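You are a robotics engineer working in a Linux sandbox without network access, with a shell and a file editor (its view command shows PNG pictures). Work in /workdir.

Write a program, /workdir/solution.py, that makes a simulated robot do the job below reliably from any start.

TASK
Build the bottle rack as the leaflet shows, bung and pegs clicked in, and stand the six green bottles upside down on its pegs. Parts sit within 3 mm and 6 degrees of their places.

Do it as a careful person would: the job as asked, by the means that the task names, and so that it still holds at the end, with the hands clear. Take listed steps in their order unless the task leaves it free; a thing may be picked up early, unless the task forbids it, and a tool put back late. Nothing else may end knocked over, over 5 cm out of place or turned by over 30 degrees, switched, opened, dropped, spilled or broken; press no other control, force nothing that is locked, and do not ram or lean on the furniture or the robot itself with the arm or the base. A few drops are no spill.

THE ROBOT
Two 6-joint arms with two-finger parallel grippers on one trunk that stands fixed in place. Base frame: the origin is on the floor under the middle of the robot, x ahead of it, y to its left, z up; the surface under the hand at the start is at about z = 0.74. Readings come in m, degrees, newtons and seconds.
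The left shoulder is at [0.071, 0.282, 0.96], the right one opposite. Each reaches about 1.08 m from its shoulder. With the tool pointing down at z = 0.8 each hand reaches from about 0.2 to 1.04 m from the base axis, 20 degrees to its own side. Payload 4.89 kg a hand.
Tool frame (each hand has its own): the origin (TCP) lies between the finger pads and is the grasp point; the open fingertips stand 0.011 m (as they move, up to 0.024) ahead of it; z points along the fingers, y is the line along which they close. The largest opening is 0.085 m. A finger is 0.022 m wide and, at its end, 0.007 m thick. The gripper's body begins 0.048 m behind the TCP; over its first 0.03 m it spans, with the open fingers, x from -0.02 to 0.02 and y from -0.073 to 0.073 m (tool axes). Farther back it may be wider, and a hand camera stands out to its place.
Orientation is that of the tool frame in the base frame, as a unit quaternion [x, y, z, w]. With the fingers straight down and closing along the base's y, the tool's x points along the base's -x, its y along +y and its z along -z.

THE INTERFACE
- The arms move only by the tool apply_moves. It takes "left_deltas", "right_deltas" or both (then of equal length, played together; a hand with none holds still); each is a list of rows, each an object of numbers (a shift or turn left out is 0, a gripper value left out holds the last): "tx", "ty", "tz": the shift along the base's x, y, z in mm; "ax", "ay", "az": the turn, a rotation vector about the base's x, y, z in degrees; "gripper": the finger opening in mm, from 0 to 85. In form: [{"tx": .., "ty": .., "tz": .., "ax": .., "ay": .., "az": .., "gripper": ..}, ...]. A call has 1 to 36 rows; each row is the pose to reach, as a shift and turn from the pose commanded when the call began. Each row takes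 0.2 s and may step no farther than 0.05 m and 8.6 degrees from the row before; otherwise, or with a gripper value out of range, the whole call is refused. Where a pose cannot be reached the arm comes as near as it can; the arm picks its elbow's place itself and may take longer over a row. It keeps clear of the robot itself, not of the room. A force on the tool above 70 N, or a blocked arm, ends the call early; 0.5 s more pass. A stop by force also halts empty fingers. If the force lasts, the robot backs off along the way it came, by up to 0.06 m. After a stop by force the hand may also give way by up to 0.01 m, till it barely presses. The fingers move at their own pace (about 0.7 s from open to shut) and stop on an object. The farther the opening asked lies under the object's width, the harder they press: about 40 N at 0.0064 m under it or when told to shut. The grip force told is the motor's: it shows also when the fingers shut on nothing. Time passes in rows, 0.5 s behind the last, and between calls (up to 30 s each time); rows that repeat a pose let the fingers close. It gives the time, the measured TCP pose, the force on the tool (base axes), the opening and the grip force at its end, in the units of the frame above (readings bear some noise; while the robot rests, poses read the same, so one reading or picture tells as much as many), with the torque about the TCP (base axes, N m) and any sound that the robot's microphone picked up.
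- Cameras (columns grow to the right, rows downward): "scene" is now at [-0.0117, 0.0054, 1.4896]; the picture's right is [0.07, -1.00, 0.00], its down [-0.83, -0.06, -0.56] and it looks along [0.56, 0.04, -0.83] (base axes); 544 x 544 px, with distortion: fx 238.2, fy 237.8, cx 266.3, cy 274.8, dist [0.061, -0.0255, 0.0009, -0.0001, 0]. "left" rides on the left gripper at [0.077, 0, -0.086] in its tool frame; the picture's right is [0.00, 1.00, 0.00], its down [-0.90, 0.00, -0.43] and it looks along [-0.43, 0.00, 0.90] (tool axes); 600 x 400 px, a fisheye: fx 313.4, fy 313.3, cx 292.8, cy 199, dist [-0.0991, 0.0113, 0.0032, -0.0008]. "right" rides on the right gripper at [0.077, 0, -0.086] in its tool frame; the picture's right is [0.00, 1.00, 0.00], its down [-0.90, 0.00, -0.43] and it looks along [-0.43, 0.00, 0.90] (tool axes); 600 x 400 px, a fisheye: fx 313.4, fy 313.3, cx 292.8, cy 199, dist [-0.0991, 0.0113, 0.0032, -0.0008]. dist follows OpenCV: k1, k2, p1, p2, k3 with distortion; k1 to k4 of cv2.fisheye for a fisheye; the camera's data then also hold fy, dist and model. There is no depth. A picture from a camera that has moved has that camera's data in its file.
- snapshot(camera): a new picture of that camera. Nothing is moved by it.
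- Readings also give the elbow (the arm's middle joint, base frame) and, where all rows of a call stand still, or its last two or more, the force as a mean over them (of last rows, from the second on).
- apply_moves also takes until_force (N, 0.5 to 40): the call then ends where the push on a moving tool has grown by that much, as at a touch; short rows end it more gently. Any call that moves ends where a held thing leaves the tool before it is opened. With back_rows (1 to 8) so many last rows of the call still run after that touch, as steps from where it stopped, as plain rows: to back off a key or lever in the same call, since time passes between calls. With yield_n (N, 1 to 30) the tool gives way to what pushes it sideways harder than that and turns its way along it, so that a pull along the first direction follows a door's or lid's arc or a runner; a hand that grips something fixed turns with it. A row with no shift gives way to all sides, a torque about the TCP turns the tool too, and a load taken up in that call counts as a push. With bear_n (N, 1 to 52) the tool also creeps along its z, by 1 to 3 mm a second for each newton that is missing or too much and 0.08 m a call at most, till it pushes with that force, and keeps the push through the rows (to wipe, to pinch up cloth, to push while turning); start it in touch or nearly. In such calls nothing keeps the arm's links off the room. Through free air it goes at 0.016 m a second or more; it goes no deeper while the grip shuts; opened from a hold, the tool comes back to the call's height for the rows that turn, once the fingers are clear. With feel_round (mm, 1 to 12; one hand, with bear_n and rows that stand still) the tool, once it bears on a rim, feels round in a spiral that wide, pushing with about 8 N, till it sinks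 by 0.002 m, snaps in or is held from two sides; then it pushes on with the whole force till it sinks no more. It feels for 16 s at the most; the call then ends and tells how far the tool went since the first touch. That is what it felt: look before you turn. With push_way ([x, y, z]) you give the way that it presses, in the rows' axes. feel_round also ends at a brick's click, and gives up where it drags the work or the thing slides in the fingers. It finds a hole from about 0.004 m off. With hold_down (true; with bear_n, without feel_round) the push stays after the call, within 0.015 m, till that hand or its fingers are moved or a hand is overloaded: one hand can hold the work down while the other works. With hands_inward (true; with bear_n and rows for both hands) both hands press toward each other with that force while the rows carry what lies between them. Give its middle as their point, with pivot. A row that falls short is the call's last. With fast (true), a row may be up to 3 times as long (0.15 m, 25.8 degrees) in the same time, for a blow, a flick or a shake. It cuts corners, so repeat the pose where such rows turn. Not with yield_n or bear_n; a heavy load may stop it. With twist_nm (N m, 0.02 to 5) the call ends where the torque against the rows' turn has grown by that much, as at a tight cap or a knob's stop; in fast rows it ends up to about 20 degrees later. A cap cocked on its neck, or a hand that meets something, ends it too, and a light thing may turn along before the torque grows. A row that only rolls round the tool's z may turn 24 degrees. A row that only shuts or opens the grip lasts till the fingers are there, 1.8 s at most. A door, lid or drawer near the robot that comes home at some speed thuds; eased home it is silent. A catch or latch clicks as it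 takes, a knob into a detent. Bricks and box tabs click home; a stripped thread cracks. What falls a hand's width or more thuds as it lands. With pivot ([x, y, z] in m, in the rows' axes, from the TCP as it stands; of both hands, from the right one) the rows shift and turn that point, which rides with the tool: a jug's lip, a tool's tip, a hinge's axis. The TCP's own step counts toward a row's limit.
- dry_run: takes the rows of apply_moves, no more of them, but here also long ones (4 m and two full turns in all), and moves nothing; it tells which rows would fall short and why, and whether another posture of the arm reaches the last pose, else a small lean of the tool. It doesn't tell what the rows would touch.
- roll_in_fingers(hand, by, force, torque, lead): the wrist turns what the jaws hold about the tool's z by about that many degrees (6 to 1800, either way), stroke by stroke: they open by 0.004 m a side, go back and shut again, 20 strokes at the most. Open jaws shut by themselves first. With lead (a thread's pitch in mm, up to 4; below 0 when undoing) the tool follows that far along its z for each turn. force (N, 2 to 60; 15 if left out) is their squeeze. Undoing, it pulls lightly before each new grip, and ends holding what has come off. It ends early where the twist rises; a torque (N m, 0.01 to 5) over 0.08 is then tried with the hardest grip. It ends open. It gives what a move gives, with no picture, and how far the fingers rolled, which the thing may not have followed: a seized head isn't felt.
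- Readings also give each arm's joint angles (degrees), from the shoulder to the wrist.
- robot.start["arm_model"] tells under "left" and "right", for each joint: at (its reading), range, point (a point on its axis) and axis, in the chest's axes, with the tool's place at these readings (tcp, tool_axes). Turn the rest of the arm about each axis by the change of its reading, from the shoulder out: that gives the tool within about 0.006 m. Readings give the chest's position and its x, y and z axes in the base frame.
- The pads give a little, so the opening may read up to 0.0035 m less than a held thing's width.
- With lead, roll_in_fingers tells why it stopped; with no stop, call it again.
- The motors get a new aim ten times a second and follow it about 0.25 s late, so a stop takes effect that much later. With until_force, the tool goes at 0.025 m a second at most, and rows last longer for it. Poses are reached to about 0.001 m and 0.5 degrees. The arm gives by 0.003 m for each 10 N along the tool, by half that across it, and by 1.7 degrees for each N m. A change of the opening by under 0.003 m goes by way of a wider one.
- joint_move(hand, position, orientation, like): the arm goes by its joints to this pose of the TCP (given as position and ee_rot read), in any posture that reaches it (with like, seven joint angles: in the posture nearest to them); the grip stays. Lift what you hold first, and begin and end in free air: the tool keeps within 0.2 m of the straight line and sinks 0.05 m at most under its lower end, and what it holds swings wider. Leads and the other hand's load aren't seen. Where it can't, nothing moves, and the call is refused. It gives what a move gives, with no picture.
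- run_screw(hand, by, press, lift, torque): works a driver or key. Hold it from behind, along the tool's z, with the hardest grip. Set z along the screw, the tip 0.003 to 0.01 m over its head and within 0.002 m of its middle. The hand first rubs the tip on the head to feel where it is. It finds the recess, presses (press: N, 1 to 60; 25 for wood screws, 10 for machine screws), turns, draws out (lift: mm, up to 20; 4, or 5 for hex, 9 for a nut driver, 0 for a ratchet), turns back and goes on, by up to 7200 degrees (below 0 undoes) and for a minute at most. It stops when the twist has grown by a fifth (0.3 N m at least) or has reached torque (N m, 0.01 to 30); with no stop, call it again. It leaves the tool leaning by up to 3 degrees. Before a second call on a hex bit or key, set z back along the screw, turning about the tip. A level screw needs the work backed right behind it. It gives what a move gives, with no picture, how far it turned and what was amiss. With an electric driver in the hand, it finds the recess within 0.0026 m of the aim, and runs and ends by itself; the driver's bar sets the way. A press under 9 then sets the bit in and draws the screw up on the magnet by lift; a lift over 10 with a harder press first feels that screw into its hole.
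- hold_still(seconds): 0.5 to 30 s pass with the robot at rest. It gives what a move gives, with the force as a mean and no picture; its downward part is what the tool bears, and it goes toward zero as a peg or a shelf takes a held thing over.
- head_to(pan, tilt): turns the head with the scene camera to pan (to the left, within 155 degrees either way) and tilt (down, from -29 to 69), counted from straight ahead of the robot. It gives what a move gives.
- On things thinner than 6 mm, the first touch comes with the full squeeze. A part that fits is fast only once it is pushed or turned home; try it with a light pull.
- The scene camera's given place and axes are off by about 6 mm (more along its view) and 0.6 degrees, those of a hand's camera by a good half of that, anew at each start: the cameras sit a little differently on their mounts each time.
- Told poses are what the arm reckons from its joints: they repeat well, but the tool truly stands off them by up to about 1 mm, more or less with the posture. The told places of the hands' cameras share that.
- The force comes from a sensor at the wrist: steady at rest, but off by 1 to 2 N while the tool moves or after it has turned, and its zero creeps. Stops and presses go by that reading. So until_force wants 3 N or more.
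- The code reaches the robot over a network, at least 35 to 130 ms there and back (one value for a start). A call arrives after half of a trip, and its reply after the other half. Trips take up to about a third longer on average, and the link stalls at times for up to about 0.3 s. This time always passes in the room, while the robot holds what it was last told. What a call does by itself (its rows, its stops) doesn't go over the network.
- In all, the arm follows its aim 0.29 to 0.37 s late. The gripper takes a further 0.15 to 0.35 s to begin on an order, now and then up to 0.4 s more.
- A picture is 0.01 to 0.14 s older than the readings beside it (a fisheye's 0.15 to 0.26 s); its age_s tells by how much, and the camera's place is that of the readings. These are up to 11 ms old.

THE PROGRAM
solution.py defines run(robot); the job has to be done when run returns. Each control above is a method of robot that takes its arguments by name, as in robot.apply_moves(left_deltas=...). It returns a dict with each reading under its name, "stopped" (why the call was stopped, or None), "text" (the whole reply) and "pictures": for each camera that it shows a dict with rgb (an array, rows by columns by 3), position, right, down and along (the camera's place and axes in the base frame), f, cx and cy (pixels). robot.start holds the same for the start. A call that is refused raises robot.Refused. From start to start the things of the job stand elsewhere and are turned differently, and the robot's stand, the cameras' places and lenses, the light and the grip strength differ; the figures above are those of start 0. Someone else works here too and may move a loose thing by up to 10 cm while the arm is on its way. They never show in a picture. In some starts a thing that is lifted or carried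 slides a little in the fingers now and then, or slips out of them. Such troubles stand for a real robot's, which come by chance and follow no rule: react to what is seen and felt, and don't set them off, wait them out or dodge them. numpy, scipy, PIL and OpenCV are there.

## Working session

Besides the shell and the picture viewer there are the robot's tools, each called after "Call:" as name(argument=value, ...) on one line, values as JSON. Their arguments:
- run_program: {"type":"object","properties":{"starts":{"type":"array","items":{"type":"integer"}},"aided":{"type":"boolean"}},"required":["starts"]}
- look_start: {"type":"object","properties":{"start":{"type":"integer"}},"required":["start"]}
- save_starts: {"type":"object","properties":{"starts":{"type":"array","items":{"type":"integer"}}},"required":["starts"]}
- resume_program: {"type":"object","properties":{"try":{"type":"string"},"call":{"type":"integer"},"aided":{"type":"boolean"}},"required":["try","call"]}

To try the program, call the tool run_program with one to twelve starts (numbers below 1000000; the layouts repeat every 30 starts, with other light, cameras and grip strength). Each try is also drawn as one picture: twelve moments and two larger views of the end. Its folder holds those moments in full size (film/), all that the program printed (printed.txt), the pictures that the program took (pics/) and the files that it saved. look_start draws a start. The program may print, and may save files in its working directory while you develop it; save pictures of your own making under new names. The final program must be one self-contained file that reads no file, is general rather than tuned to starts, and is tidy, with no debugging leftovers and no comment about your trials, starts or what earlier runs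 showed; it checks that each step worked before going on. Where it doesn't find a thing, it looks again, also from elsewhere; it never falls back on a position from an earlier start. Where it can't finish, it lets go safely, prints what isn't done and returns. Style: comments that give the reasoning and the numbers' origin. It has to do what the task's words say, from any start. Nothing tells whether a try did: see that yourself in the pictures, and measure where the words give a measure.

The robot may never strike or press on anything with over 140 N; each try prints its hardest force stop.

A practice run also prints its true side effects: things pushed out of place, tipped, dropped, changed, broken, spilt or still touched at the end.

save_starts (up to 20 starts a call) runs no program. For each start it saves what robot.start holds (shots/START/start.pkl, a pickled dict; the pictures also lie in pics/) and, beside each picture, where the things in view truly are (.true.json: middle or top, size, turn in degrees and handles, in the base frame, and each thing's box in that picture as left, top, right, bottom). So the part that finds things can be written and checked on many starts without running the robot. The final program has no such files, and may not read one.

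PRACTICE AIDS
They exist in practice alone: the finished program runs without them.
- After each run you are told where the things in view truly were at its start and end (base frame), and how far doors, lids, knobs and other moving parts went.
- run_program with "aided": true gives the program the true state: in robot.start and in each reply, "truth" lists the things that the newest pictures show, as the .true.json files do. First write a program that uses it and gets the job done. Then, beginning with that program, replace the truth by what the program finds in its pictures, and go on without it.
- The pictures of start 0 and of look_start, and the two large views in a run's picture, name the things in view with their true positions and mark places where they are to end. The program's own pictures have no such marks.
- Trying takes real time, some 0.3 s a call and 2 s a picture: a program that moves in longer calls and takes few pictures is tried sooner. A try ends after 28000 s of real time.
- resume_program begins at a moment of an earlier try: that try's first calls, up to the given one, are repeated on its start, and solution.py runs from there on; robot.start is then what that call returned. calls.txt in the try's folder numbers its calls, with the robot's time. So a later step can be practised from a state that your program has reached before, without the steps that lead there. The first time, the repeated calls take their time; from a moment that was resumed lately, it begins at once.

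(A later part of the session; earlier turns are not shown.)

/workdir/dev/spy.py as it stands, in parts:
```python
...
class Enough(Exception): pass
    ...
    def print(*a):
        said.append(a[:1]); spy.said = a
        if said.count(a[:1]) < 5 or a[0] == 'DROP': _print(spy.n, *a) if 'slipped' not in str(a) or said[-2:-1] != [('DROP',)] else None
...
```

```bash
cd /workdir && sed -n 1,140p solution.py
```

```text
"""Build the bottle rack as the leaflet shows and stand six bottles upside down on its pegs.

The leaflet's order is: bung, both rails, the pegs of the rail that lies to the left of the way from
the pan's middle to its drain, the other rail's pegs, and then the bottles, row by row in that order.

The right hand builds. The left hand lifts each bottle by its neck and holds it out level, and the
right hand takes it by its base, which turns it over without a hand having to go low among the others.
Things are found by laying their outlines on the hand cameras' pictures, and are looked at again from
just above before every grasp and every placing.

Lengths are in m and angles in degrees unless said otherwise. Sizes of things were measured in the
pictures; those of the hand come from the robot's description.
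"""
import contextlib
import copy
import itertools
from collections import namedtuple

import cv2
import numpy as np
from scipy import ndimage
from scipy.spatial.distance import cdist
from scipy.spatial.transform import Rotation

UP = np.array([0.0, 0.0, 1.0])
TABLE_Z = 0.74
FLOOR = 0.004                         # thickness of the floors of the pan and the trays
REACH = (0.25, -0.72, 1.15, 0.72)     # x0, y0, x1, y1 of what the hands can reach
CAMERA_AT = np.array([0.077, 0.0, -0.086])
CAMERA_ALONG = np.array([-0.43, 0.0, 0.903])

# Places in the pan, whose x runs from its middle to its drain, and on a rail, whose x runs along it.
DRAIN_AT = np.array([0.046, 0.0, 0.009])
BUNG_SEAT = np.array([0.046, 0.0, 0.005])
RAIL_SEATS = ((0.0, 0.052, FLOOR), (0.0, -0.052, FLOOR))
STUDS = (0.0, -0.092, 0.092)
PEG_SEAT_Z = 0.014
BOTTLE_SEAT_Z = 0.013                 # a bottle's mouth rests on the foot of its peg


class Setback(Exception):
    """A step went wrong in a way that looking again and retrying may cure."""


# Geometry


def unit(v):
    return np.asarray(v, float) / np.linalg.norm(v)


def about(axis, degrees):
    return Rotation.from_euler(axis, degrees, degrees=True).as_matrix()


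def angle_between(axes, other_axes):
    return np.degrees(Rotation.from_matrix(axes @ other_axes.T).magnitude())


def heading_of(v):
    return float(np.degrees(np.arctan2(v[1], v[0])))


def wrap(degrees, period=360.0):
    return (degrees + period / 2) % period - period / 2


def apart(a, b):
    """Distance seen from above."""
    return float(np.hypot(a[0] - b[0], a[1] - b[1]))


def square(centre, reach):
    return np.r_[centre[:2] - reach, centre[:2] + reach]


def axes_along(way):
    """Axes whose z points this way and whose y is level."""
    return about("ZY", [heading_of(way), np.degrees(np.arccos(np.clip(way[2], -1, 1)))])


def pose_at(position, yaw, slant=0.0, swing=0.0):
    """A tool pose as six numbers. From fingers straight down, the tool is slanted about its
    closing line toward the heading yaw (the camera trails behind), then swung sideways."""
    return np.r_[position, yaw, slant, swing].astype(float)


def axes_of(pose):
    return about("ZXY", [pose[3], pose[5], -pose[4]]) * [-1.0, 1.0, -1.0]


def pose_of(position, axes):
    yaw, slant = np.arctan2(-axes[0, 1], axes[1, 1]), np.arctan2(-axes[2, 0], -axes[2, 2])
    return pose_at(position, *np.degrees([yaw, slant, np.arcsin(np.clip(axes[2, 1], -1, 1))]))


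def shifted(pose, by):
    return pose + np.r_[by, 0, 0, 0]


def clearance(spheres, others, slack=0.0):
    """Least distance between two sets of spheres, given as rows (x, y, z, radius),
    if the others may stand off sideways by the slack."""
    beside = np.maximum(cdist(spheres[:, :2], others[:, :2]) - slack, 0)
    return float((np.hypot(beside, spheres[:, 2:3] - others[:, 2]) - spheres[:, 3:] - others[:, 3]).min(initial=1))


# The things


def turned_piece(profile, x=0.0):
    """Points on a convex solid of revolution, from (radius, height) pairs in mm."""
    angles = np.linspace(0, 2 * np.pi, 24, endpoint=False)
    return np.array([(x + r * np.cos(a) / 1000, r * np.sin(a) / 1000, z / 1000) for r, z in profile for a in angles])


def plate(length, width, z, corner=0.0):
    """Points round a level rectangle with rounded corners."""
    return np.vstack([turned_piece([(corner * 1000, 0)]) + (x * (length / 2 - corner), y * (width / 2 - corner), z)
                      for x in (1, -1) for y in (1, -1)])


class Kind:
    """A kind of thing: the cue that sets it off in a picture, the match that a true one exceeds, its
    outline as convex pieces above the middle of its foot, spheres (x, y, z, radius) that cover it, and
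    the faces that show instead of that outline when its y points up, it is upside down, or its y points down."""

    def __init__(self, name, cue, least_match, pieces, spheres, faces=()):
        self.name, self.cue, self.least_match, self.faces = name, cue, least_match, faces
        self.pieces, self.points, self.spheres = pieces, np.vstack([*pieces, *faces]), np.reshape(spheres, (-1, 4))
        self.radius, self.height = self.points[:, 1].max(), self.points[:, 2].max()


PAN = Kind("pan", "light", 0.7, [plate(0.2965, 0.200, 0.0175, 0.016)],
           [(0.146 * x, 0.098 * y, 0.014, 0.004) for run in np.linspace(-1, 1, 35)
            for x, y in ((run, 1), (run, -1), (1, run), (-1, run))]
           + [(x, y, z, 0.004) for x, y, z in turned_piece([(8, 5)], DRAIN_AT[0])[::2]])      # the drain's collar
DRAIN = Kind("drain", "dark", 0.4, [turned_piece([(6.8, 0)])], [])
RAIL = Kind("rail", "plain", 0.5,
            [plate(0.2633, 0.0451, 0.0132)] + [turned_piece([(4.2, 15.5), (4.2, 21)], x) for x in STUDS],
```

```bash
cd /workdir && ls runs | grep 059; d=$(ls -d runs/*059*214* | head -1); echo $d; ls $d $d/film; python - <<'E'
import glob
from PIL import Image
rows=[]
for s in (214,244,274,304):
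    d=[x for x in glob.glob('runs/*059*') if x.endswith(str(s))][0]
    f=sorted(glob.glob(d+'/film/*'))
    a,b=Image.open(f[0]).convert('RGB'),Image.open(f[-1]).convert('RGB')
    print(d,f[0],f[-1],a.size,b.size)
    rows.append((a,b))
w,h=rows[0][0].size
k=760/w
W,H=int(w*k),int(h*k)
o=Image.new('RGB',(2*W,4*H))
for i,(a,b) in enumerate(rows):
    o.paste(a.resize((W,H)),(0,i*H));o.paste(b.resize((W,H)),(W,i*H))
o.save('view/parts_tray.png');print(o.size)
E
```

```text
059_start202
059_start203
059_start204
059_start205
059_start206
059_start207
059_start208
059_start209
059_start214
059_start244
059_start274
059_start304
runs/059_start214
runs/059_start214:
calls.txt
film
film.png
pics
printed.txt
solution.py

runs/059_start214/film:
00_0s.png
01_67s.png
02_103s.png
03_136s.png
04_194s.png
05_273s.png
06_377s.png
07_524s.png
08_719s.png
09_841s.png
10_986s.png
11_1093s.png
runs/059_start214 runs/059_start214/film/00_0s.png runs/059_start214/film/11_1093s.png (640, 400) (640, 400)
runs/059_start244 runs/059_start244/film/00_0s.png runs/059_start244/film/11_1239s.png (640, 400) (640, 400)
runs/059_start274 runs/059_start274/film/00_0s.png runs/059_start274/film/11_930s.png (640, 400) (640, 400)
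runs/059_start304 runs/059_start304/film/00_0s.png runs/059_start304/film/11_1233s.png (640, 400) (640, 400)
(1520, 1900)
```

View /workdir/view/parts_tray.png

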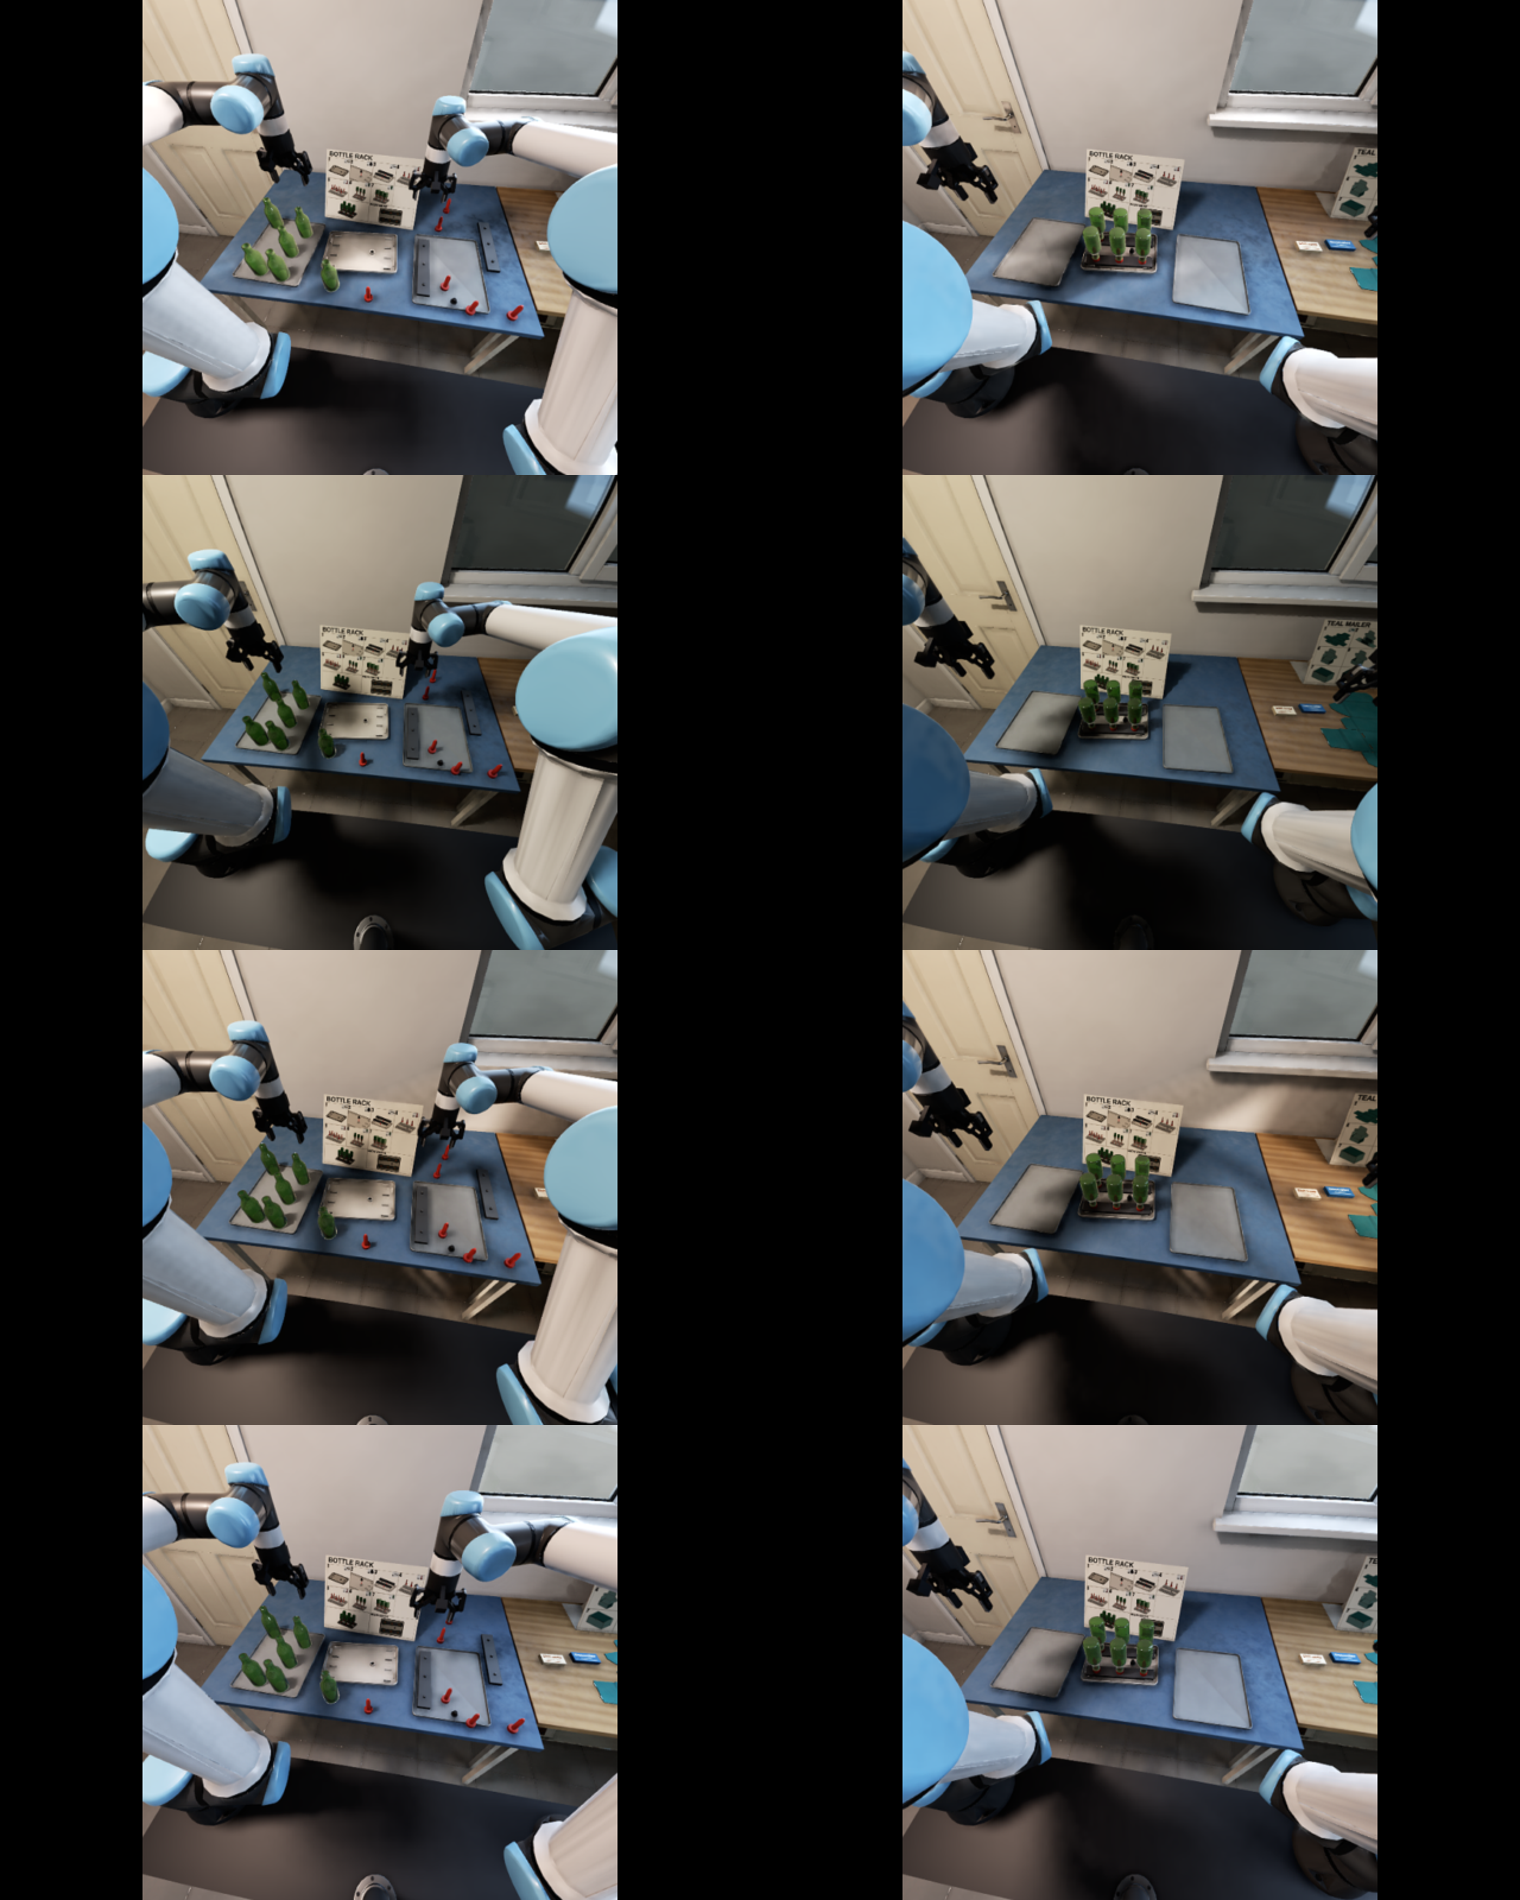

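```bash
cd /workdir && for d in runs/059_*; do cmp -s $d/solution.py solution.py && echo "$d same program"; done
```

```text
runs/059_start202 same program
runs/059_start203 same program
runs/059_start204 same program
runs/059_start205 same program
runs/059_start206 same program
runs/059_start207 same program
runs/059_start208 same program
runs/059_start209 same program
runs/059_start214 same program
runs/059_start244 same program
runs/059_start274 same program
runs/059_start304 same program
```

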